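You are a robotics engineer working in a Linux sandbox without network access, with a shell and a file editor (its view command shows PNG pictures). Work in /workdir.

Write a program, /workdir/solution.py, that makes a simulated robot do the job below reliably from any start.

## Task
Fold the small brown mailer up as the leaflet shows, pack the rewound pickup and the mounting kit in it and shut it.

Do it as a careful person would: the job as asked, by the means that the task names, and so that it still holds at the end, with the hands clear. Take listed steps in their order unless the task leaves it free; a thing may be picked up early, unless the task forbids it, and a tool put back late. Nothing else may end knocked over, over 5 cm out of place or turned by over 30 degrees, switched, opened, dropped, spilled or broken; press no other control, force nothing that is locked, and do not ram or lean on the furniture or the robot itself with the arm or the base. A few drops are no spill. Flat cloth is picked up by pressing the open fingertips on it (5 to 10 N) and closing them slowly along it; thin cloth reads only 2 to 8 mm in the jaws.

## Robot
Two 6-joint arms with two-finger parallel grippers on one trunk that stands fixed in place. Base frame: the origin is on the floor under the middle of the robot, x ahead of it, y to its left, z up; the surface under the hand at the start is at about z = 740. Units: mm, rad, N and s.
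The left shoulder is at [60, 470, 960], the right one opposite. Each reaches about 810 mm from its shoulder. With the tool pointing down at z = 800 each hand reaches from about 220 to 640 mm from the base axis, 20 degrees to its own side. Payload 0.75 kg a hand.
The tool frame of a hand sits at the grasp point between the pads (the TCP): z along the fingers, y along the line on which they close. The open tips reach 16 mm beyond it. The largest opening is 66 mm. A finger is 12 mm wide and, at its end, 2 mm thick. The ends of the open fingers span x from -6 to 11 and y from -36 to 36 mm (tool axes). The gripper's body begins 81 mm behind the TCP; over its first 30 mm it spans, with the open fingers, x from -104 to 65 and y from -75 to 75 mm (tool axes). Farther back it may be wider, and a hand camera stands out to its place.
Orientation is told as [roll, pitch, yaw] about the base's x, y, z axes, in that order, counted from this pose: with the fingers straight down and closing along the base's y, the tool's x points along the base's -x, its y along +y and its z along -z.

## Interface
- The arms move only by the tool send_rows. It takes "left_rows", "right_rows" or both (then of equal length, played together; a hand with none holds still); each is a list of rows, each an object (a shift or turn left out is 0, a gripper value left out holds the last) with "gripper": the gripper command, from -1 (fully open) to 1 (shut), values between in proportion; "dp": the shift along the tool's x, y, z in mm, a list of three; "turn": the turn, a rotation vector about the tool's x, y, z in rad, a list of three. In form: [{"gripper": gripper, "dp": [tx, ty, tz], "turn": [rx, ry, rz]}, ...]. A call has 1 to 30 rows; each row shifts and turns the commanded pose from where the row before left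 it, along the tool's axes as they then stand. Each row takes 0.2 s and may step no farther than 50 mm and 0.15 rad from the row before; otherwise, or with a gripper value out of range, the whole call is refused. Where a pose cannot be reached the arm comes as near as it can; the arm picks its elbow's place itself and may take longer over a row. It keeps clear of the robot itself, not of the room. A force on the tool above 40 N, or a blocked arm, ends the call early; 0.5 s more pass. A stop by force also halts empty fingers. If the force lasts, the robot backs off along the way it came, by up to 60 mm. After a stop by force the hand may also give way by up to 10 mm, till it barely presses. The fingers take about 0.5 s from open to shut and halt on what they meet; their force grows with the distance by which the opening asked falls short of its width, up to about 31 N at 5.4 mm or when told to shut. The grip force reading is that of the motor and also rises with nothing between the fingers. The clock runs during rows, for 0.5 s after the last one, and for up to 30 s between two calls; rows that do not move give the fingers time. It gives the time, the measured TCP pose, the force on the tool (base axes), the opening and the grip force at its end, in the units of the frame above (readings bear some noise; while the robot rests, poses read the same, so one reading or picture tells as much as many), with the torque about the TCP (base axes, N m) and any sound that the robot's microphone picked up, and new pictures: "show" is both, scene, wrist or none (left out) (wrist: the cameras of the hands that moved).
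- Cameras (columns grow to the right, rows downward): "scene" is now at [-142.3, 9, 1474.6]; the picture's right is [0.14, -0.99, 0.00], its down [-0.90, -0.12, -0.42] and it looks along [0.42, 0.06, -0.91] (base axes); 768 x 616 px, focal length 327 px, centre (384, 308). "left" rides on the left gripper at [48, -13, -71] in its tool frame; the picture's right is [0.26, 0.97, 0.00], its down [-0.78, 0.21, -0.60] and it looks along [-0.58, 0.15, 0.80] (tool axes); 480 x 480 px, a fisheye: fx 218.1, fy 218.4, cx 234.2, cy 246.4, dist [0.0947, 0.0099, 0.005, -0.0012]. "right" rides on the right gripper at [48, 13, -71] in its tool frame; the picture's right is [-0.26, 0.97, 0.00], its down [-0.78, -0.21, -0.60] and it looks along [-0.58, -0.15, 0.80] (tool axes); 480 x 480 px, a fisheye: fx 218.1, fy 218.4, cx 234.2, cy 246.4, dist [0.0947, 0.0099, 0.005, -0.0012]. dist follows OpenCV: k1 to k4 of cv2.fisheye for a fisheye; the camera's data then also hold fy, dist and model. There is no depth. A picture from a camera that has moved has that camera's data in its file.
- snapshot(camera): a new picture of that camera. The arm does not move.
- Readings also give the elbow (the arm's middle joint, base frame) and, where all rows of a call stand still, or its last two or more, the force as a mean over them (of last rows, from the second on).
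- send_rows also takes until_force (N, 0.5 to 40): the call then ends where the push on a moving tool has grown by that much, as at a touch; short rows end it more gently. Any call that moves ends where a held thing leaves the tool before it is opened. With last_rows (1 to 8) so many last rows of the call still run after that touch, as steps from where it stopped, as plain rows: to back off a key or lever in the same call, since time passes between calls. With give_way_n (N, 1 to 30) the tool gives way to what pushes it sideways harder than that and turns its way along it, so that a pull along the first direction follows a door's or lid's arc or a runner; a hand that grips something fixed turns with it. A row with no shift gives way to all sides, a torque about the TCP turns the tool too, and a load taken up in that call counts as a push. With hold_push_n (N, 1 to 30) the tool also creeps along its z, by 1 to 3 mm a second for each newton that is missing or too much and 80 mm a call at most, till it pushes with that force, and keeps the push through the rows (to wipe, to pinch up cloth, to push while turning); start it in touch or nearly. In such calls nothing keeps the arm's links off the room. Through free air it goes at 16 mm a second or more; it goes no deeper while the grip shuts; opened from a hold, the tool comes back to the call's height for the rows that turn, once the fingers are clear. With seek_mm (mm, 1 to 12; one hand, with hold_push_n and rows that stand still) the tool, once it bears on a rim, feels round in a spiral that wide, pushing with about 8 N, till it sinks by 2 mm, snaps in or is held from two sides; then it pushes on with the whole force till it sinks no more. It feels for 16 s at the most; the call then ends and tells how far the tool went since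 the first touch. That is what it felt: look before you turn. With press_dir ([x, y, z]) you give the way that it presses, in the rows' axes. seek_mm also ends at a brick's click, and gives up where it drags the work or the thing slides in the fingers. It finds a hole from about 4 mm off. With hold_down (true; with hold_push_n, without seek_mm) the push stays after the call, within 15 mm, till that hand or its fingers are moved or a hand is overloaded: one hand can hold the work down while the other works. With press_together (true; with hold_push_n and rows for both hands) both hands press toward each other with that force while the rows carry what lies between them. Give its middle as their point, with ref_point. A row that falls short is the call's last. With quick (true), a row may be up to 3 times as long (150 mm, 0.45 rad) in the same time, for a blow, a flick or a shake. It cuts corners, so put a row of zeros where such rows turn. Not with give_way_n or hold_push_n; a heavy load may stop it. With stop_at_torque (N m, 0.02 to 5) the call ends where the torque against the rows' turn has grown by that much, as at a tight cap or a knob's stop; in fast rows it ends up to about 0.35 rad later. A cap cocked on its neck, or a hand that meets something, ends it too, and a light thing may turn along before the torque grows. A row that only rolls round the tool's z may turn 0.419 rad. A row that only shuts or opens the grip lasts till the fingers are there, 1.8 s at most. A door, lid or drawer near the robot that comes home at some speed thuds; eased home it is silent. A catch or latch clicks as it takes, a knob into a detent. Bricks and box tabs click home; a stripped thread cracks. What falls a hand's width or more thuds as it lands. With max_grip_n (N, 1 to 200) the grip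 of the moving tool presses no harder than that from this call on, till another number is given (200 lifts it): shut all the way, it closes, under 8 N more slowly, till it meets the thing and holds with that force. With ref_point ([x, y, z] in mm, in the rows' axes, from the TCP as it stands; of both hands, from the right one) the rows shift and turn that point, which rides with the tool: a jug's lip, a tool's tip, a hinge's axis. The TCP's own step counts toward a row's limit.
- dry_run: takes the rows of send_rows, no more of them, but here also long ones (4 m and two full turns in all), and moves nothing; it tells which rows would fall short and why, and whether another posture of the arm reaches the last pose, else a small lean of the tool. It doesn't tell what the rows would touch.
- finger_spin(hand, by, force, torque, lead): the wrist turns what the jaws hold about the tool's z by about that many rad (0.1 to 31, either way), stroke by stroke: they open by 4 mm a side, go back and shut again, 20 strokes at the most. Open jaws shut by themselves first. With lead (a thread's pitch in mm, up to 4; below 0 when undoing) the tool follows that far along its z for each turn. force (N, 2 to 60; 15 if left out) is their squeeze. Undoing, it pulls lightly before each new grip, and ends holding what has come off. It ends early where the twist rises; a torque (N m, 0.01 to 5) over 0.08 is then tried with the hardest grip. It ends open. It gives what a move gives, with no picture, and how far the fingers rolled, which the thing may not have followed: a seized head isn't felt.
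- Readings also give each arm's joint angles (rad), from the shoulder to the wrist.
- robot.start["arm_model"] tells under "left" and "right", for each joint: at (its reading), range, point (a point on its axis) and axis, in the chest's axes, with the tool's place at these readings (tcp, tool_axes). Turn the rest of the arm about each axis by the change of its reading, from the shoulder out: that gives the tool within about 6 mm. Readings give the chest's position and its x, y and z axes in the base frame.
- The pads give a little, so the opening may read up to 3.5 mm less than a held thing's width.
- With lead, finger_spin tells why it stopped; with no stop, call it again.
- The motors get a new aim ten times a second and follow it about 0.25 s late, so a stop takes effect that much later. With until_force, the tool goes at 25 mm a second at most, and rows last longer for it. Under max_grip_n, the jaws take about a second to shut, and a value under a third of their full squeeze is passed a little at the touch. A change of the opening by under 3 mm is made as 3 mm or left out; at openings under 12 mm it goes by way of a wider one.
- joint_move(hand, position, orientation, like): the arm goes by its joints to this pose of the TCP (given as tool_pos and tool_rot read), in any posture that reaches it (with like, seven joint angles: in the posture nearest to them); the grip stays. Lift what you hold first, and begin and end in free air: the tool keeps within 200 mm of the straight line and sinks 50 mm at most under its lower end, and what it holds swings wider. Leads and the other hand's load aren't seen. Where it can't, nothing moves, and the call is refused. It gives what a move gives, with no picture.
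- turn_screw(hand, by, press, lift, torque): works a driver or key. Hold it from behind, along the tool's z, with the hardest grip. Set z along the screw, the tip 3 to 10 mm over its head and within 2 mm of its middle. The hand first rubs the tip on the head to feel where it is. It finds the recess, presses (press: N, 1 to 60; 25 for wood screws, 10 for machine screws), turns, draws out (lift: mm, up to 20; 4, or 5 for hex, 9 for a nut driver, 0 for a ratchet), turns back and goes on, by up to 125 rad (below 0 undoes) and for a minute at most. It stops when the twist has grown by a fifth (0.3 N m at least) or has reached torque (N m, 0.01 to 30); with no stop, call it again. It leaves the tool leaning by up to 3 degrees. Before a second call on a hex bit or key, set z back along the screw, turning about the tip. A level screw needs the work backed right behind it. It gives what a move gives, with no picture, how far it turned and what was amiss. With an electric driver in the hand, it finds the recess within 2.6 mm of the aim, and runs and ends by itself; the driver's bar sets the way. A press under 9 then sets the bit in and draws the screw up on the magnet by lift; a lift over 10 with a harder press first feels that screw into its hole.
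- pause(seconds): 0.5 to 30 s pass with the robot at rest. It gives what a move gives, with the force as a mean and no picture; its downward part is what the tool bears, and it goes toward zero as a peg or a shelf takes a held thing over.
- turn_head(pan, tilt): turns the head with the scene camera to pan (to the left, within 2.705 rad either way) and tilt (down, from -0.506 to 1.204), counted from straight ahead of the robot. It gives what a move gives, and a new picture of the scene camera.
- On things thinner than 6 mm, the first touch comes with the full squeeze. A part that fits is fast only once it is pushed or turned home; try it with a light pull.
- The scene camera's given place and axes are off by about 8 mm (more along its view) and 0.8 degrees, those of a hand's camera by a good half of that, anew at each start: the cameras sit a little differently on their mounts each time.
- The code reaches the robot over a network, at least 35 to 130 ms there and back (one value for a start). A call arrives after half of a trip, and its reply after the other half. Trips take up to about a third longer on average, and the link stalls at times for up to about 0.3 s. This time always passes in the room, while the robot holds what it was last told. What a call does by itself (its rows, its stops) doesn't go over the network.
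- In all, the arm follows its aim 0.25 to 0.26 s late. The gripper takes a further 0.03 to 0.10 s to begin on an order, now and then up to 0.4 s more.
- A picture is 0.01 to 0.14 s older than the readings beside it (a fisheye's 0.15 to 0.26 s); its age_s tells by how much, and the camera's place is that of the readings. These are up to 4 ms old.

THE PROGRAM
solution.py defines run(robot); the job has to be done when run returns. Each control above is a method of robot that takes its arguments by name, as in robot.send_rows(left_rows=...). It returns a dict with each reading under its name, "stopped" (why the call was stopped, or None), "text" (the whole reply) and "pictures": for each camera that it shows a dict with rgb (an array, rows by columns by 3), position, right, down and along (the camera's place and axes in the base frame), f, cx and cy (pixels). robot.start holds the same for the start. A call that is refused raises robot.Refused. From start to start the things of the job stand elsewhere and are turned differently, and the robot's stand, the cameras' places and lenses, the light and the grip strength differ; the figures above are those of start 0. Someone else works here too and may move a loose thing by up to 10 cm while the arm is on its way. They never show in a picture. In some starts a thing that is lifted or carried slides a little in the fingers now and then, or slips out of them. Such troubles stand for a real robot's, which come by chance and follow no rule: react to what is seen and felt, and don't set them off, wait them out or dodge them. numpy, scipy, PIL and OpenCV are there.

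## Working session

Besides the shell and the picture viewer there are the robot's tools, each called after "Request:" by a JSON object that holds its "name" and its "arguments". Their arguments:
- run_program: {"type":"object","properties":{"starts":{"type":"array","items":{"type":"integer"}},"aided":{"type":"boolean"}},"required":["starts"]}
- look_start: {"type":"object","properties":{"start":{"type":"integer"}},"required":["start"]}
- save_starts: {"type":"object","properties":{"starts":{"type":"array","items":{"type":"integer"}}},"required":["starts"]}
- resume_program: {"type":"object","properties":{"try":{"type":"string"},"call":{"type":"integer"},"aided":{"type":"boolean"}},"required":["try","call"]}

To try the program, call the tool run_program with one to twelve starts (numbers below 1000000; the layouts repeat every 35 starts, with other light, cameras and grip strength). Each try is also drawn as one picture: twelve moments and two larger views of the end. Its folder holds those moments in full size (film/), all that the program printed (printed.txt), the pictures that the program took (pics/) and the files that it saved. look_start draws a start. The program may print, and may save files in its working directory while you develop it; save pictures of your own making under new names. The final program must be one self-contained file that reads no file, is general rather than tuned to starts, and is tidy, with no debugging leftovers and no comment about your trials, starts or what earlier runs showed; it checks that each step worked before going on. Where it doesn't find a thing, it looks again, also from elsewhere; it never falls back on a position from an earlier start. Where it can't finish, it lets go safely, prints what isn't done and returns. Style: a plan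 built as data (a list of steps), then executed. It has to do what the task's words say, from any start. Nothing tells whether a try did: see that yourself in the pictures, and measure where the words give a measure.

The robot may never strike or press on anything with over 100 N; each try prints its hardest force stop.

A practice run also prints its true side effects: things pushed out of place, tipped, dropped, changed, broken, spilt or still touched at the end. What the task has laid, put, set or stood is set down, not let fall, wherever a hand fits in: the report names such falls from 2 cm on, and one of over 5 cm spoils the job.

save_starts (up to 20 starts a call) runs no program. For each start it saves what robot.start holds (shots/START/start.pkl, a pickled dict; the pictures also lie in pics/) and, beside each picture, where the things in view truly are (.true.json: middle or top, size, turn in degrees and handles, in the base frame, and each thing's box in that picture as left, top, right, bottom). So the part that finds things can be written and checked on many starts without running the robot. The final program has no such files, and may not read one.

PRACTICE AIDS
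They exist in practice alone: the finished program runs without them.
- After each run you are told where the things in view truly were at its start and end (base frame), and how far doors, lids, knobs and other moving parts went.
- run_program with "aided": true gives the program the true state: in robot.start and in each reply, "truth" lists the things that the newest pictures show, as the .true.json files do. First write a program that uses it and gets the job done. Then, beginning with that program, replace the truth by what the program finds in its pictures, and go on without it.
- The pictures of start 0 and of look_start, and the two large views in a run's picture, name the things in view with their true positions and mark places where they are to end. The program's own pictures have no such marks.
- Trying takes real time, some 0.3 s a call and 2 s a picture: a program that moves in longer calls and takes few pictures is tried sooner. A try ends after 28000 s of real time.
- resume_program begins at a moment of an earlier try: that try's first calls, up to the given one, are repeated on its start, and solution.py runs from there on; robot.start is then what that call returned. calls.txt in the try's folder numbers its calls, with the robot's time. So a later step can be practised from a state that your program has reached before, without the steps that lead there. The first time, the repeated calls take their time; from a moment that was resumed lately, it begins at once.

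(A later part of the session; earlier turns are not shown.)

```bash
cd /workdir; ./o | grep -v -e astride -e pinch -e ' hold' -e ready -e ' down ' | cut -c1-150
```

```text
-- 7 fold_wall ['left', 'back'] from call 49 t 63.0
 54 over    l at -99 67 31 err 1 8 6 F 8 13 -8 op 5/31 | back=23 lbe=36 | 303 24 -91 2 lbe/-1
 55 over    l at -106 54 21 err 0 1 3 F -8 -10 11 op 2/31 | back=87 lbe=-1 | 304 24 -92  lbe/+0
 56 over    l at -103 54 24 err -0 2 1 F 5 9 -8 op 2/31 | back=119 lbe=-28 ro=-9 rt=7 | 304 24 -92 2 lbe/+0
 57 over    l at -99 48 28 err -2 16 9 F -0 12 11 op 7/31 | back=144 lbe=-38 rbe=-13 | 303 24 -91 2 lbe/+1
 59 back    l at -106 53 21 err 1 -0 3 F -1 3 6 op 2/31 | back=88 lbe=0 ro=-0 rt=0 | 304 24 -92  lbe/+0
 60 open    l at -106 53 19 err 0 -1 1 F -1 1 2 op 30/0 |  | 304 24 -92  
 61 off     l at -158 52 66 err 0 -1 -0 F 4 8 -8 op 30/0 |  | 304 24 -92  
-- 8 unhold ['right'] from call 62 t 101.7
-- 9 drag [385, 15, -90, (150, 0)] from call 63 t 103.4
 68 drag    l at -149 3 4 err 1 -3 1 F -8 -15 19 op 0/24 | back=82 | 379 14 -90  lt/-0 li/-0
-- 12 lift_ear ['left', 'front'] from call 74 t 129.4
      pushed back 6 6 5 5 4 3 3 1 -0 0
 90 lifted  l at -91 -76 40 err -0 1 -0 F -12 -6 2 op 42/0 | lfe=76 | 381 11 -90  lfe/+0
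 91 let go  l at -93 -76 73 err 1 1 1 F -1 -2 -7 op 42/0 | lfe=37 | 381 11 -90  
-- 14 fold_wall ['left', 'front'] from call 96 t 152.2
101 over    l at -98 -66 25 err 3 -11 1 F -10 -16 11 op 6/31 | front=19 | 381 11 -90  lfe/+2
102 over    l at -106 -51 22 err 1 1 4 F 3 7 4 op 2/31 | front=88 lfe=-0 | 381 11 -90  lfe/+2
103 over    l at -102 -52 25 err 1 -1 2 F -4 -3 -6 op 2/31 | front=120 lfe=-28 ro=-8 rt=6 | 381 11 -90 2 lfe/+2
104 over    l at -98 -43 26 err 3 -7 8 F -19 -21 23 op 7/32 | front=146 lfe=-38 rfe=-16 | 386 8 -91 2 lfe/-2
106 back    l at -106 -50 23 err 4 2 5 F 0 -5 7 op 2/31 | front=88 lfe=2 rfe=-13 ro=0 rt=1 | 382 10 -89  lfe/+2
107 open    l at -106 -51 20 err 3 2 2 F 1 0 4 op 30/0 |  | 382 10 -90  
108 off     l at -161 -53 65 err -0 -1 -1 F 6 7 -9 op 30/0 |  | 382 10 -90  
-- 16 sweep_ear ['left', 'front'] from call 111 t 200.9
116 behind  l at -107 -74 23 err -0 -1 0 F -6 -4 7 op 0/25 |  | 383 10 -90  
117 sweep   l at -101 -27 23 err 0 -1 0 F -7 -9 5 op 0/23 | lfe=59 | 383 10 -90  lfe/+0
118 sweep   l at -59 -28 28 err -1 1 2 F 5 10 -8 op 0/24 | front=77 lfe=130 | 383 10 -90  lfe/+0
120 off     l at -144 -23 72 err 1 -1 0 F 6 9 -9 op 0/24 | lfe=78 | 383 10 -90  
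-- 17 sweep_ear ['left', 'back'] from call 120 t 238.9
123 behind  l at -106 75 21 err -0 -1 0 F -6 -9 6 op 0/24 |  | 383 10 -90  
124 sweep   l at -102 27 25 err -2 0 0 F 4 11 -9 op 0/24 | back=87 lbe=52 | 383 10 -90  lbe/+0
125 sweep   l at -57 30 28 err 0 -1 -0 F -9 -9 6 op 0/24 | back=71 lbe=135 | 383 10 -90  lbe/+0
127 off     l at -144 15 75 err 0 -1 1 F 6 9 -9 op 0/24 | lbe=82 | 383 10 -90  
-- 20 lift_side ['left'] from call 134 t 283.4
      pushed back 6 6 6 6 6 6 5 4 3 2 1 2
152 lifted  l at -160 -23 55 err -2 1 2 F -12 -8 2 op 42/2 | li=61 lt=16 | 384 7 -90  li/-0
153 let go  l at -162 -23 87 err -1 1 1 F -1 -0 -7 op 42/0 | li=28 lt=3 | 384 7 -90  
-- 21 roll_side ['left'] from call 154 t 303.1
157 before  l at -206 -0 8 err -0 -0 1 F -4 -7 6 op 0/23 |  | 384 7 -90  
158 up      l at -153 0 20 err -1 0 1 F -5 -5 1 op 0/22 | li=48 lo=6 lt=12 | 384 7 -90  li/-3
159 up      l at -120 1 63 err -1 1 -0 F -3 0 -7 op 0/23 | li=35 lo=54 | 384 7 -90  li/-0
160 roll    l at -97 2 73 err -1 2 2 F -9 -8 3 op 14/0 | lfe=84 lo=74 lt=8 | 384 7 -90  li/-0
161 roll    l at -79 1 73 err 1 0 1 F -6 -6 4 op 28/0 | lbe=88 lfe=88 li=45 lo=85 lt=12 | 384 7 -90  li/-0
162 roll    l at -69 2 72 err 1 0 4 F -11 -9 7 op 28/0 | lbe=98 lfe=102 lo=93 | 384 7 -90  li/-0
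163 roll    l at -64 2 65 err 3 -0 5 F -11 -12 8 op 25/0 | lbe=103 lfe=108 li=57 lt=33 | 384 7 -90  li/-0
164 roll    l at -63 3 59 err 4 -0 6 F -10 -7 8 op 22/1 | lfe=96 lt=60 | 384 7 -90  lo/+0 li/-0
165 roll    l at -62 5 54 err 6 -1 9 F -11 -8 10 op 20/2 | lbe=99 li=78 lt=57 | 384 7 -90  lo/+0 lt/+0 li/-0
166 shut    l at -76 5 53 err 2 1 8 F -5 -6 14 op 13/31 | lbe=95 li=110 lt=43 | 385 7 -91  lo/+0 lt/+1 li/-0
167 press   l at -76 5 54 err 3 2 19 F -4 -10 31 op 13/31 |  | 385 7 -91  lo/+0 lt/+1 li/-0
168 wider   l at -75 3 44 err 4 -1 2 F 9 4 -7 op 24/1 | lbe=89 lfe=89 li=101 lo=89 lt=46 | 385 7 -91  lo/+2 lt/+2 li/-0
169 lower   l at -72 5 26 err 6 1 6 F -6 -5 8 op 31/1 | li=109 | 385 7 -91  lt/+3 li/-0
170 shut    l at -75 5 25 err 3 1 5 F -7 -6 14 op 18/31 | li=118 | 385 6 -91  lo/+3 lt/+3 li/-0
171 open    l at -72 5 25 err 6 1 5 F -3 -3 5 op 34/1 | li=110 lt=42 | 385 6 -91  li/-0
172 off     l at -78 -28 81 err -0 -0 -0 F 10 7 -7 op 34/0 | lbe=82 lfe=78 li=68 lo=54 lt=30 | 385 7 -91  
```

```bash
cd /workdir && ls && wc -l src/*.py && cat mk dry o
```

```text
__pycache__
an1.py
an2.py
an3.py
an4.py
an5.py
dev.py
dry
feas.py
fits.pkl
flatfit.py
geo.py
mk
o
pics
pics.py
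runs
sc.py
shots
solution.py
src
start0
v
  203 src/arm.py
   25 src/body.py
   39 src/cam.py
   54 src/devarm.py
  204 src/devrig.py
   27 src/e1.py
   48 src/e2.py
   26 src/e3.py
   46 src/e4.py
   66 src/e5.py
   92 src/e6.py
  215 src/e7.py
    8 src/e8.py
   33 src/e9.py
  107 src/kin.py
   37 src/model.py
 1230 total
#!/usr/bin/env python3
"""mk [-r RUN CALL] files... : builds solution.py; -r embeds the rig's state at that call for resume_program"""
import sys, pickle, glob, base64, py_compile
a = sys.argv[1:]; state = None
if a[0] == '-r':
    L = pickle.load(open(sorted(glob.glob('/workdir/runs/*' + a[1] + '*'))[0] + '/log.pkl', 'rb'))
    state = [d for d in L if d.get('call') == int(a[2])][-1]['state']; a = a[3:]
s = ''.join(open('/workdir/src/' + f).read() for f in a)
if any('dev' in f for f in a):
    s += '\nSTATE = %r\n' % (base64.b64encode(state) if state else None)
open('/workdir/solution.py', 'w').write(s); py_compile.compile('/workdir/solution.py', doraise=True)
#!/usr/bin/env python3
"""offline check of the steps in solution.py"""
import sys, os, pickle, json, types
os.chdir('/tmp')
exec(compile(open('/workdir/solution.py').read(), 'solution.py', 'exec'))
start = pickle.load(open('/workdir/shots/7/start.pkl', 'rb'))
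start['truth'] = json.load(open('/workdir/shots/7/pics/000_scene.true.json'))['things']
start['time'] = 0
SEEN = set()
class Dry(DevRig):
    dry = True
    def say(self, *a):
        s = ' '.join(str(x) for x in a)
        if s.startswith('--'): self.head = s.split('[')[0]
        elif s.startswith('   ??'):
            k = self.head + s.split()[1]
            if k not in SEEN: print(self.head, s[5:])
            SEEN.add(k)
    def wait(self, s): pass
    def snap(self, *c): pass
    def rep(self, tag, hand, *a):
        if str(self.step) in sys.argv[1:]:
            T = self.arms[hand].goal; o = self.arms[OTHER[hand]]
            print('     ', tag, hand[0], 'q', self.arms[hand].q.round(2), 'tip', apply(inv(self.box) @ T, TIP).round(), *clashes(hand, T, self.arms[hand].opening, None, (o.hand, o.goal, o.opening)))
    def look(self, *c):
        if self.box is None: self.box, self.angles = self.M(), self.true_angles()
    def sync(self, hand, T=None):
        a = self.arms[hand]
        if T is not None: a.q, a.goal = a.joints(T), T
    def play(self, commands, grips=None, rest=0, **o):
        for h in commands: self.arms[h].q = self.arms[h].joints(self.arms[h].goal)
        for h, g in (grips or {}).items(): self.arms[h].opening = (1 - g) * 33
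        return True
Dry(types.SimpleNamespace(start=start)).steps(STEPS)
#!/bin/bash
cat $(ls -d /workdir/runs/* | tail -1)/out.txt | sed -e "s/array([^)]*)/v/g" | cut -c1-${1:-200}
```

```bash
cd /workdir && cat src/kin.py src/cam.py src/model.py src/body.py
```

```text
import math
import numpy as np
import cv2

SIDE = {"left": 1.0, "right": -1.0}
UPPER = math.hypot(60.0, 300.0)
CRANK = math.atan2(60.0, 300.0)
FOREARM = 300.0
HAND = 199.8
LOW = np.array([-3.054, -1.815, 0.035, -3.054, -1.832, -3.054])
HIGH = np.array([3.054, 1.221, 3.106, 3.054, 2.199, 3.054])
EX, EY, EZ = np.eye(3)


def vec(*a):
    return np.array(a, float)


def unit(v):
    v = np.asarray(v, float)
    return v / (np.linalg.norm(v) + 1e-12)


def rot(axis, angle=1.0):
    return cv2.Rodrigues(np.asarray(axis, float) * angle)[0]


def rotvec(R):
    v = vec(R[2, 1] - R[1, 2], R[0, 2] - R[2, 0], R[1, 0] - R[0, 1]) / 2
    s, c = np.linalg.norm(v), (np.trace(R) - 1) / 2
    if s < 1e-6 and c < 0:
        return cv2.Rodrigues(R)[0].ravel()
    return v * (math.atan2(s, c) / s) if s > 1e-12 else v


def pose(R=None, p=None):
    T = np.eye(4)
    if R is not None:
        T[:3, :3] = R
    if p is not None:
        T[:3, 3] = p
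    return T


def inv(T):
    return pose(T[:3, :3].T, -T[:3, :3].T @ T[:3, 3])


def apply(T, p):
    return np.asarray(p, float) @ T[:3, :3].T + T[:3, 3]


def wrap(a):
    return (a + math.pi) % (2 * math.pi) - math.pi


def read_pose(reply, hand):
    r, p, y = reply[hand + "_tool_rot"]
    R = rot(EZ, y) @ rot(EY, p) @ rot(EX, r) @ np.diag([-1.0, 1.0, -1.0])
    return pose(R, reply[hand + "_tool_pos"])


def read_joints(reply, hand):
    q = np.delete(np.array(reply[hand + "_joint angles"], float), 2)
    q[[0, 3, 5]] *= -SIDE[hand]
    return q


def shoulder(hand):
    return vec(60.0, 470.0 * SIDE[hand], 960.0)


def chain(hand, q):
    """The tool's pose, and each joint's axis and a point on it."""
    R1 = rot(EZ, q[0])
    s = shoulder(hand)
    elbow = s + R1 @ vec(math.sin(q[1] + CRANK), 0, math.cos(q[1] + CRANK)) * UPPER
    R3 = R1 @ rot(EY, q[1] + q[2])
    wrist = elbow + R3[:, 2] * FOREARM
    R4 = R3 @ rot(EZ, q[3])
    R = R4 @ rot(EY, q[4]) @ rot(EZ, q[5])
    axes = np.array([EZ, R1[:, 1], R1[:, 1], R3[:, 2], R4[:, 1], R[:, 2]])
    return pose(R, wrist + R[:, 2] * HAND), axes, np.array([s, s, elbow, wrist, wrist, wrist])


def fk(hand, q):
    return chain(hand, q)[0]


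def jacobian(hand, q):
    T, axes, points = chain(hand, q)
    return np.vstack([np.cross(axes, T[:3, 3] - points).T, axes.T])


def ik(hand, T, near=None):
    """Joint angles for a tool pose, elbow up; they may lie outside the joints' ranges."""
    w = T[:3, 3] - T[:3, 2] * HAND - shoulder(hand)
    r, d = math.hypot(w[0], w[1]), np.linalg.norm(w)
    bend = math.acos(np.clip((d * d - UPPER ** 2 - FOREARM ** 2) / (2 * UPPER * FOREARM), -1, 1))
    lean = math.atan2(r, w[2]) - math.atan2(FOREARM * math.sin(bend), UPPER + FOREARM * math.cos(bend))
    q = np.zeros(6)
    q[:3] = math.atan2(w[1], w[0]), lean - CRANK, bend + CRANK
    M = (rot(EZ, q[0]) @ rot(EY, q[1] + q[2])).T @ T[:3, :3]
    q[3:] = math.atan2(M[1, 2], M[0, 2]), math.acos(np.clip(M[2, 2], -1, 1)), math.atan2(M[2, 1], -M[2, 0])
    if near is not None:
        q[5] = near[5] + wrap(q[5] - near[5])
    return q


class View:
    """A picture with its camera; T places the camera (x right, y down, z along)."""

    def __init__(self, pic):
        self.rgb = np.ascontiguousarray(pic["rgb"])
        U, _, Vt = np.linalg.svd(np.column_stack([pic["right"], pic["down"], pic["along"]]))
        self.T = pose(U @ Vt, pic["position"])
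        self.f = vec(pic["f"], pic.get("fy", pic["f"]))
        self.c = vec(pic["cx"], pic["cy"])
        self.dist = pic.get("dist")

    def pixels(self, P):
        """Pixels of points given in the camera's own frame."""
        P = np.asarray(P, float)
        if self.dist is None:
            return P[..., :2] / np.maximum(P[..., 2:], 1e-3) * self.f + self.c
        r = np.hypot(P[..., 0], P[..., 1]) + 1e-9
        a = np.minimum(np.arctan2(r, P[..., 2]), 1.6)
        k, s = self.dist, a * a
        a = a * (1 + s * (k[0] + s * (k[1] + s * (k[2] + s * k[3]))))
        return P[..., :2] * (a / r)[..., None] * self.f + self.c

    def project(self, P, T=None):
        return self.pixels(apply(inv(self.T if T is None else T), P))

    def rays(self, uv):
        """Unit rays through pixels, in the camera's own frame."""
        m = (np.asarray(uv, float) - self.c) / self.f
        r = np.linalg.norm(m, axis=-1) + 1e-9
        if self.dist is None:
            a = np.arctan(r)
        else:
            k, a = self.dist, r.copy()
            for _ in range(12):
                s = a * a
                a = r / (1 + s * (k[0] + s * (k[1] + s * (k[2] + s * k[3]))))
        return np.concatenate([m * (np.sin(a) / r)[..., None], np.cos(a)[..., None]], axis=-1)


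# The blank in its own frame: origin under the base's middle, X to the right, Y toward the lid.
CARD = 3.0


def mirrored(half):
    return half + [(-x, y) for x, y in half[::-1]]


def cut_out():
    """name: (parent, point on the crease, crease axis, outline)."""
    notch = [(10 * math.cos(a), -110.3 + 10 * math.sin(a)) for a in np.radians([0, 30, 60])]
    corner = [(47 + 19 * math.cos(a), 242.5 + 19 * math.sin(a)) for a in np.radians([0, 22, 45, 68, 90])]
    panels = {
        "base": (None, (0, 0), (1, 0), mirrored([(83.2, -51.5), (83.2, 51.5)])),
        "front": ("base", (0, -51.5), (-1, 0), mirrored(notch[::-1] + [(80, -110.3), (80, -51.5)])),
        "back": ("base", (0, 51.5), (1, 0), mirrored([(80, 51.5), (80, 110.4)])),
        "lid": ("back", (0, 110.4), (1, 0), mirrored([(72, 110.4), (72, 210.1)])),
        "tuck": ("lid", (0, 210.1), (1, 0), mirrored([(66, 210.1)] + corner)),
    }
    ear = [(80, 54.2), (122, 54.2), (126, 58), (126, 92), (102, 106.2), (80, 107.6)]
    wing = [(72, 113), (79, 113.6), (88, 118), (97, 124.5), (107, 135.5), (114, 145), (120.3, 155),
            (120.3, 185), (72, 202)]
    for side, s in (("left", -1), ("right", 1)):
        for name, parent, x, outline in (
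                ("outer", "base", 83.2, [(83.2, -52.3), (141.6, -52.3), (141.6, 52.3), (83.2, 52.3)]),
                ("top", side + " outer", 142.3, [(141.6, -48.3), (149, -48.3), (149, 48.3), (141.6, 48.3)]),
                ("inner", side + " top", 149, [(149, -48.3), (205.7, -45.3), (205.7, 45.3), (149, 48.3)]),
                ("back ear", "back", 80, ear),
                ("front ear", "front", 80, [(x, -y) for x, y in ear[::-1]]),
                ("wing", "lid", 72, wing)):
            panels[side + " " + name] = (parent, (s * x, 0), (0, -s), [(s * x, y) for x, y in outline[::s]])
    return panels


PANELS = cut_out()


def hull_boxes(hand, opening):
    """The gripper as boxes in the tool frame: (low corner, high corner)."""
    y = 13 * -SIDE[hand]
    boxes = [((-36, -75, -111), (18, 75, -81)), ((-30, -32, -215), (26, 32, -111)), ((-104, -22, -140), (-30, 22, -94)),
             ((18, y - 11, -100), (65, y + 11, -68))]
    for s in (-1, 1):
        for h0, h1 in ((0, 8), (8, 20), (20, 35), (35, 55), (55, 75), (75, 97)):
            h = (h0 + h1) / 2
            ys = sorted((s * opening / 2, s * (opening / 2 + min(1.5 + .44 * h, 40))))
            boxes.append(((-5.5 - .13 * h, ys[0], 16 - h1), (5.5 + .2 * h, ys[1], 16 - h0)))
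    return np.array(boxes, float)


def frames(M, angles):
    """Where each panel of the flat blank lies, for fold angles in degrees."""
    F = {}
    for name, (parent, point, axis, _) in PANELS.items():
        if parent is None:
            F[name] = M
        else:
            p, R = vec(*point, CARD / 2), rot(vec(*axis, 0), math.radians(angles.get(name, 0.0)))
            F[name] = F[parent] @ pose(R, p - R @ p)
    return F
```

```bash
cd /workdir && cat src/arm.py src/devrig.py
```

```text
LAG = vec(0.003, 0.0095, 0.0075, 0.002, 0.0035, 0.002)
LAG_BY_LOAD = vec(0.0, 0.00125, 0.0, 0.0, 0.0, 0.0)
SAG = vec(0.0, 0.0029, 0.002, 0.0, 0.007, 0.0)
STIFF = vec(130.0, 185.0, 400.0, 90.0, 110.0, 20.0)
TIP = vec(0.0, 0.0, 16.0)


def weight_torque(hand, q):
    T, axes, points = chain(hand, q)
    links = ((0.8, (points[1] + points[2]) / 2, 2), (0.9, (points[2] + points[3]) / 2, 3),
             (0.9, points[3] + T[:3, 2] * 90, 5))
    torque = np.zeros(6)
    for mass, at, n in links:
        lever = at - points[:n]
        torque[:n] += mass * 9.81e-3 * (axes[:n, 1] * lever[:, 0] - axes[:n, 0] * lever[:, 1])
    return torque


def aim(z, x):
    """Axes of a tool that points along z, with its x as near to x as can be."""
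    z = unit(z)
    x = unit(np.asarray(x, float) - z * np.dot(x, z))
    return np.column_stack([x, np.cross(z, x), z])


def at(R, point, tip=TIP):
    return pose(R, np.asarray(point, float) - R @ tip)


def blend(A, B, t):
    w = rotvec(A[:3, :3].T @ B[:3, :3])
    return pose(A[:3, :3] @ rot(w, t), A[:3, 3] + (B[:3, 3] - A[:3, 3]) * t)


def gap(A, B):
    return np.linalg.norm(A[:3, 3] - B[:3, 3]), np.linalg.norm(rotvec(A[:3, :3].T @ B[:3, :3]))


def line(A, B, step, turn=0.1):
    d, a = gap(A, B)
    n = max(1, math.ceil(max(d / step, a / turn)))
    return [blend(A, B, (i + 1) / n) for i in range(n)]


class Arm:
    """One arm: what its readings truly mean, and which commands bring it where it is wanted."""

    def __init__(self, hand, start):
        self.hand = hand
        self.offset = np.zeros(6)
        self.flex = np.zeros(6)
        self.shift = np.zeros(3)
        self.read(start)
        self.command = read_pose(start, hand)
        self.sag = SAG.copy()
        self.goal = self.now()
        self.grip = -1.0

    def read(self, reply):
        self.q = ik(self.hand, read_pose(reply, self.hand), read_joints(reply, self.hand))
        self.opening = reply[self.hand + "_opening"]
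        self.force = vec(*reply[self.hand + "_contact_force"])

    def true_pose(self, q):
        T = fk(self.hand, q + self.offset + self.flex * weight_torque(self.hand, q))
        T[:3, 3] += self.shift
        return T

    def now(self):
        return self.true_pose(self.q)

    def joints(self, T):
        q = ik(self.hand, pose(T[:3, :3], T[:3, 3] - self.shift)) - self.offset
        q = q - self.flex * weight_torque(self.hand, q)
        q[5] = wrap(q[5])
        return q

    def lag(self, q):
        return LAG + LAG_BY_LOAD * np.abs(weight_torque(self.hand, q))

    def strain(self):
        """How far each joint lies short of its command, the weight's part aside."""
        return wrap(ik(self.hand, self.command) - self.q) + self.sag * weight_torque(self.hand, self.q)

    def commands(self, path, push=None, lead=1.0):
        """Commanded poses along a path: each joint is led by its friction, and by a wanted push."""
        before, out = self.q, []
        side = np.clip(self.strain() / self.lag(self.q), -1, 1)
        for T in path:
            q = self.joints(T)
            side = np.clip(side + (q - before) / (LAG * 0.15), -1, 1)
            c = q + self.lag(q) * side * lead - self.sag * weight_torque(self.hand, q)
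            if push is not None:
                c += jacobian(self.hand, q)[:3].T @ push * 1e-3 / STIFF
            out.append(fk(self.hand, np.clip(c, LOW + 0.005, HIGH - 0.005)))
            before = q
        return out


class Rig:
    def __init__(self, robot):
        self.robot = robot
        self.reply = robot.start
        self.arms = {hand: Arm(hand, robot.start) for hand in SIDE}
        self.heard = ""

    def take(self, reply):
        self.reply = reply
        for arm in self.arms.values():
            arm.read(reply)

    def wait(self, seconds):
        self.take(self.robot.pause(seconds=seconds))

    def sync(self, hand, T=None):
        """A move by the joints, after which the commanded pose is known."""
        arm = self.arms[hand]
        q = arm.q if T is None else arm.joints(T)
        C = fk(hand, q)
        R = C[:3, :3] @ np.diag([-1.0, 1.0, -1.0])
        angles = [math.atan2(R[2, 1], R[2, 2]), -math.asin(R[2, 0]), math.atan2(R[1, 0], R[0, 0])]
        like = np.insert(q * np.where([1, 0, 0, 1, 0, 1], -SIDE[hand], 1), 2, 0.0)
        arm.command, arm.goal = C, arm.true_pose(q)
        self.take(self.robot.joint_move(hand=hand, position=C[:3, 3].tolist(), orientation=angles,
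                                        like=like.tolist()))

    def play(self, commands, grips=None, rest=0, ramp=False, **options):
        """Sends each hand through its commanded poses, together."""
        grips = grips or {}
        hands = list(dict.fromkeys([*commands, *grips]))
        count = max([len(c) for c in commands.values()] + [1])
        poses = {h: [self.arms[h].command] for h in hands}
        for i in range(count):
            ends = {h: commands[h][min(i, len(commands[h]) - 1)] if h in commands else poses[h][-1] for h in hands}
            parts = max(len(line(poses[h][-1], ends[h], 49.0, 0.147)) for h in hands)
            for h in hands:
                poses[h] += [blend(poses[h][-1], ends[h], (k + 1) / parts) for k in range(parts)]
        moving = len(poses[hands[0]]) - 1
        ramps = {h: np.linspace(self.arms[h].grip if ramp else g, g, moving + 1)[1:] for h, g in grips.items()}
        for h in hands:
            poses[h] += [poses[h][-1]] * rest
        for first in range(0, len(poses[hands[0]]) - 1, 30):
            rows = {}
            for h in hands:
                part = poses[h][first:first + 31]
                steps = [inv(A) @ B for A, B in zip(part, part[1:])]
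                rows[h + "_rows"] = [{"dp": D[:3, 3].tolist(), "turn": rotvec(D[:3, :3]).tolist()} for D in steps]
                for row, grip in zip(rows[h + "_rows"], ramps.get(h, [])[first:]):
                    self.arms[h].grip = row["gripper"] = float(grip)
                self.arms[h].command = part[-1]
            self.take(self.robot.send_rows(**rows, **options))
            if self.reply["stopped"]:
                for arm in self.arms.values():
                    if arm.hand in hands or "measured" in self.reply["stopped"]:
                        arm.command, arm.goal = read_pose(self.reply, arm.hand), arm.now()
                return False
        return True

    def trace(self, paths, push=None, grips=None, **options):
        """Sends each hand along its path of true tool poses."""
        for hand, path in paths.items():
            self.arms[hand].goal = path[-1]
        return self.play({h: self.arms[h].commands(path, push) for h, path in paths.items()}, grips, **options)

    def follow(self, hand, poses, step=12.0, push=None, grip=None, **options):
        """Straight lines through true tool poses."""
        path = [self.arms[hand].goal]
        for T in poses:
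            path += line(path[-1], T, step)
        return self.trace({hand: path[1:]}, push, None if grip is None else {hand: grip}, **options)

    def travel(self, hand, T, grip=None):
        """Through free air, joint by joint."""
        arm = self.arms[hand]
        a, b = arm.q, arm.joints(T)
        n = max(len(line(arm.now(), T, 42.0, 0.135)), math.ceil(abs(b[5] - a[5]) / 0.135))
        path = [arm.true_pose(a + (b - a) * (i + 1) / n) for i in range(n - 1)] + [T]
        return self.trace({hand: path}, None, None if grip is None else {hand: grip})

    def relax(self, hand, push=None):
        """Commands the place where the arm stands, so that it presses with the given push only."""
        arm = self.arms[hand]
        arm.goal = arm.now()
        return self.play({hand: arm.commands([arm.goal], push, lead=0.0)})

    def settle(self, hand, within=1.2, tries=3):
        """Takes out what is left between the tool and its goal."""
        arm = self.arms[hand]
        for _ in range(tries):
            if np.linalg.norm(apply(arm.now(), TIP) - apply(arm.goal, TIP)) < within:
                return True
            miss = arm.joints(arm.goal) - arm.q
            strain, lag = arm.strain(), arm.lag(arm.q)
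            turning = (miss * strain < 0.3 * lag * np.abs(miss)) & (np.abs(miss) > 0.0015)
            step = miss + np.where(turning, np.sign(miss) * lag * 0.9 - strain, 0)
            self.play({hand: [fk(hand, ik(hand, arm.command) + step)]})
        return False


def jaws(opening):
    return 1.0 - opening / 33.0


import pickle, base64, itertools
CAL7 = {'left': ([0.96, -0.34, -1.33, -2.85, -6.03, 5.51], [0, -0.01, .38, 1.0, -1.42, 0], [-13.05, -2.36, -1.88]),
        'right': ([-0.13, -1.85, 1.13, -1.99, -1.3, 1.97], [0, .09, .18, -.43, -.47, 0], [-3.08, 6.7, -3.44])}
PART = ['rail', 'motor', 'd405', 'cam'] + ['%s%d' % (s, i) for s in '-+' for i in range(6)]


OTHER = {'left': 'right', 'right': 'left'}


class Failed(Exception):
    pass


def short(n):
    return ''.join(w[0] for w in n.split()) if ' ' in n else n


def tname(n):
    return n.replace('small brown mailer', '').replace(' wall', '').replace(' lid', ' ' if 'wing' in n else ' lid').replace(' flap', '').strip().replace('  ', ' ')


def cloud(outline):
    o = np.array(outline, np.float32)
    g = [(x, y) for x in np.arange(o[:, 0].min() + 2, o[:, 0].max(), 5) for y in np.arange(o[:, 1].min() + 2, o[:, 1].max(), 5)
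         if cv2.pointPolygonTest(o, (float(x), float(y)), False) >= 0]
    for a, b in zip(o, np.roll(o, -1, 0)):
        g += list(np.linspace(a, b, int(np.linalg.norm(a - b) / 3) + 2))
    return np.c_[np.array(g), np.full(len(g), 1.5)]


CLOUD = {n: cloud(p[3]) for n, p in PANELS.items()}


def box_gap(boxes, P):
    d = np.maximum(boxes[:, None, 0] - P, P - boxes[:, None, 1])
    return np.where(d.max(-1) < 0, d.max(-1), np.linalg.norm(np.maximum(d, 0), axis=-1)).min(1)


def clashes(hand, T, opening, F, other=None, near=3):
    B, out = hull_boxes(hand, opening), []
    for n, C in (CLOUD.items() if F else ()):
        g = box_gap(B, apply(inv(T) @ F[n], C))
        if g.min() < near:
            out.append('%s/%s' % (short(n), PART[g.argmin()]))
    K = apply(T, np.array([list(itertools.product(*zip(*b))) for b in B[:4]]))
    if K[..., 2].min() < 748:
        out.append('TABLE%.0f' % (K[..., 2].min() - 740))
    p = np.maximum(K[..., 0] - 170, K[..., 2] - 833).min()
    if p < 25:
        out.append('PLATE%.0f' % p)
    if other:
        O = np.vstack([np.array(list(itertools.product(*[np.linspace(l, h, 5) for l, h in zip(*b)]))) for b in hull_boxes(other[0], other[2])])
        g = box_gap(B, apply(inv(T) @ other[1], O))
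        if g.min() < 22:
            out.append('HAND%.0f' % g.min())
    return out


class DevRig(Rig):
    def __init__(self, robot):
        Rig.__init__(self, robot)
        self.log, self.tag, self.truth, self.calls, self.step, self.memo = [], '', {}, 0, 0, {}
        self.out = open('out.txt', 'w')
        self.see(robot.start)
        self.box = self.angles = None
        self.shown = {}
        if STATE and robot.start.get('time', 1) > 0:
            arms, self.truth, self.calls, self.step, self.memo, self.box, self.angles = pickle.loads(base64.b64decode(STATE))
            for h in SIDE:
                self.arms[h].__dict__.update(arms[h])

    def state(self):
        return pickle.dumps(({h: a.__dict__ for h, a in self.arms.items()}, self.truth, self.calls, self.step, self.memo, self.box, self.angles))

    def say(self, *a):
        print(*a, file=self.out, flush=True)

    def cal7(self):
        for h, (o, f, s) in CAL7.items():
            a = self.arms[h]
            a.offset, a.flex, a.shift = vec(*o) * .01, vec(*f) * .01, vec(*s)
            a.goal = a.now()

    def see(self, r):
        for t in r.get('truth') or []:
            self.truth[tname(t['name'])] = dict(t, call=self.calls)

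    def take(self, reply):
        Rig.take(self, reply)
        self.calls += 1
        self.see(reply)
        d = {k: v for k, v in reply.items() if k != 'pictures'}
        d.update(tag=self.tag, n=self.calls, cmd={h: a.command.copy() for h, a in self.arms.items()},
                 goal={h: a.goal.copy() for h, a in self.arms.items()}, now={h: a.now() for h, a in self.arms.items()})
        self.log.append(d)
        extra = [l[:150] for l in reply['text'].split('\n') if not l.startswith(('left', 'right', 'chest', 'head', 'truth', 'time', 'stop'))]
        if reply['stopped'] or extra:
            self.say('   !!', self.calls, (reply['stopped'] or '')[:90], extra)

    dry = False

    def trace(self, paths, push=None, grips=None, **options):
        notes = {}
        F = frames(self.box, self.angles)
        for h, path in paths.items():
            a, o = self.arms[h], self.arms[OTHER[h]]
            op = a.opening if h not in (grips or {}) else (1 - grips[h]) * 33
            for i, T in enumerate(path):
                O = paths[o.hand][min(i, len(paths[o.hand]) - 1)] if o.hand in paths else o.goal
                for c in clashes(h, T, op, F if self.dry else None, (o.hand, O, o.opening)):
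                    k = c.rstrip('-0123456789') if c[0].isupper() else c.split('/')[0] + '/' + (c.split('/')[1] if c[-1] not in '0123' else 'finger')
                    if not k.endswith('finger'):
                        notes[h[0] + ':' + k] = min(notes.get(h[0] + ':' + k, 99), float(c[len(k):]) if c[0].isupper() else 0)
                q = a.joints(T)
                if gap(a.true_pose(q), T)[0] > 1.5 or q[2] < .3:
                    notes[h[0] + ':REACH'] = q[2]
                for j in np.flatnonzero((q < LOW + .06) | (q > HIGH - .06)):
                    notes[h[0] + ':JOINT%d' % j] = q[j]
                if q[4] < .2:
                    notes[h[0] + ':WRIST'] = q[4]
        if notes:
            import sys
            f = sys._getframe(1)
            while f.f_code.co_name in ('follow', 'travel'):
                f = f.f_back
            key = (self.step, f.f_lineno)
            if key not in self.memo:
                self.say('   ?? %s:%d' % (f.f_code.co_name, f.f_lineno), ' '.join('%s %.2g' % kv for kv in notes.items()))
            self.memo[key] = 1
        return Rig.trace(self, paths, push, grips, **options)

    def expect(self, **angles):
        self.angles.update({k.replace('_', ' '): v for k, v in angles.items()})

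    def need(self, ok, what=''):
        if not ok and not self.dry:
            raise Failed(what)

    def snap(self, *cams):
        for c in cams:
            r = self.robot.snapshot(camera=c)
            self.calls += 1
            self.see(r)
            self.log.append(dict(tag=self.tag, n=self.calls, pics=r['pictures'], truth=r.get('truth'), q={h: a.q.copy() for h, a in self.arms.items()},
                                 open={h: a.opening for h, a in self.arms.items()}, now={h: a.now() for h, a in self.arms.items()}))

    def M(self):
        t = self.truth['']
        piv = {'front': (0, -51.5), 'back': (0, 51.5), 'left outer': (-83.2, 0), 'right outer': (83.2, 0)}
        A, B = [(0, 0)], [t['centre'][:2]]
        yaws = [math.radians(t['yaw'])]
        for n, p in piv.items():
            u = self.truth.get(n)
            if u and u['call'] == t['call']:
                A.append(p), B.append(u['pivot'][:2])
                yaws.append(yaws[0] + wrap(math.atan2(u['axis'][1], u['axis'][0]) - math.atan2(PANELS[n][2][1], PANELS[n][2][0]) - yaws[0]))
        R = rot(EZ, (yaws[0] + np.mean(yaws[1:] or yaws)) / 2)
        return pose(R, [*(np.array(B) - np.array(A) @ R[:2, :2].T).mean(0), 740])

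    def true_angles(self):
        return {n: t['now'] for n, t in self.truth.items() if 'now' in t}

    def look(self, *cams):
        self.snap(*(cams or ('scene',)))
        self.box, self.angles = self.M(), self.true_angles()

    def rep(self, tag, hand, finger=0):
        a, M = self.arms[hand], self.M()
        f = lambda T: apply(inv(M) @ T, TIP + EY * finger * a.opening / 2)
        ang = {n: t['now'] for n, t in self.truth.items() if abs(t.get('now', 0) - self.shown.get(n, 0)) > 2.5}
        self.shown.update(ang)
        b = self.truth['']
        I = lambda v: ' '.join('%.0f' % x for x in v)
        o = self.arms[OTHER[hand]]
        c = clashes(hand, a.now(), a.opening, frames(M, self.true_angles()), (o.hand, o.now(), o.opening))
        self.say('%3d %-7s %s at %s err %s F %s op %.0f/%.0f |' % (self.calls, tag, hand[0], I(f(a.now())), I(M[:3, :3].T @ (apply(a.now(), TIP) - apply(a.goal, TIP))), I(M[:3, :3].T @ a.force), a.opening, self.reply[hand + '_gripper_force']),
                 ' '.join('%s=%.0f' % (short(k), v) for k, v in sorted(ang.items())), '|', I(M[:2, 3]), '%.0f' % b['yaw'], b.get('tilt') or '', ' '.join(c))
        if tag not in ('drag', 'slide') and (gap(M, self.box)[0] > 14 or gap(M, self.box)[1] > .14):
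            raise Failed('blank moved')

    def save(self):
        pickle.dump(self.log, open('log.pkl', 'wb'))

    def steps(self, steps):
        while self.step < len(steps):
            f, *args = steps[self.step]
            self.tag = '%d %s' % (self.step, f.__name__)
            self.say('--', self.tag, args, 'from call', self.calls, 't', self.reply.get('time'))
            f(self, *args)
            self.step += 1
            self.log.append(dict(call=self.calls, state=self.state(), tag=self.tag))


def run(robot):
    G = DevRig(robot)
    try:
        G.steps(STEPS)
    except Failed as e:
        G.say('FAILED', e)
        G.snap('scene', 'left', 'right')
    finally:
        G.save()
```

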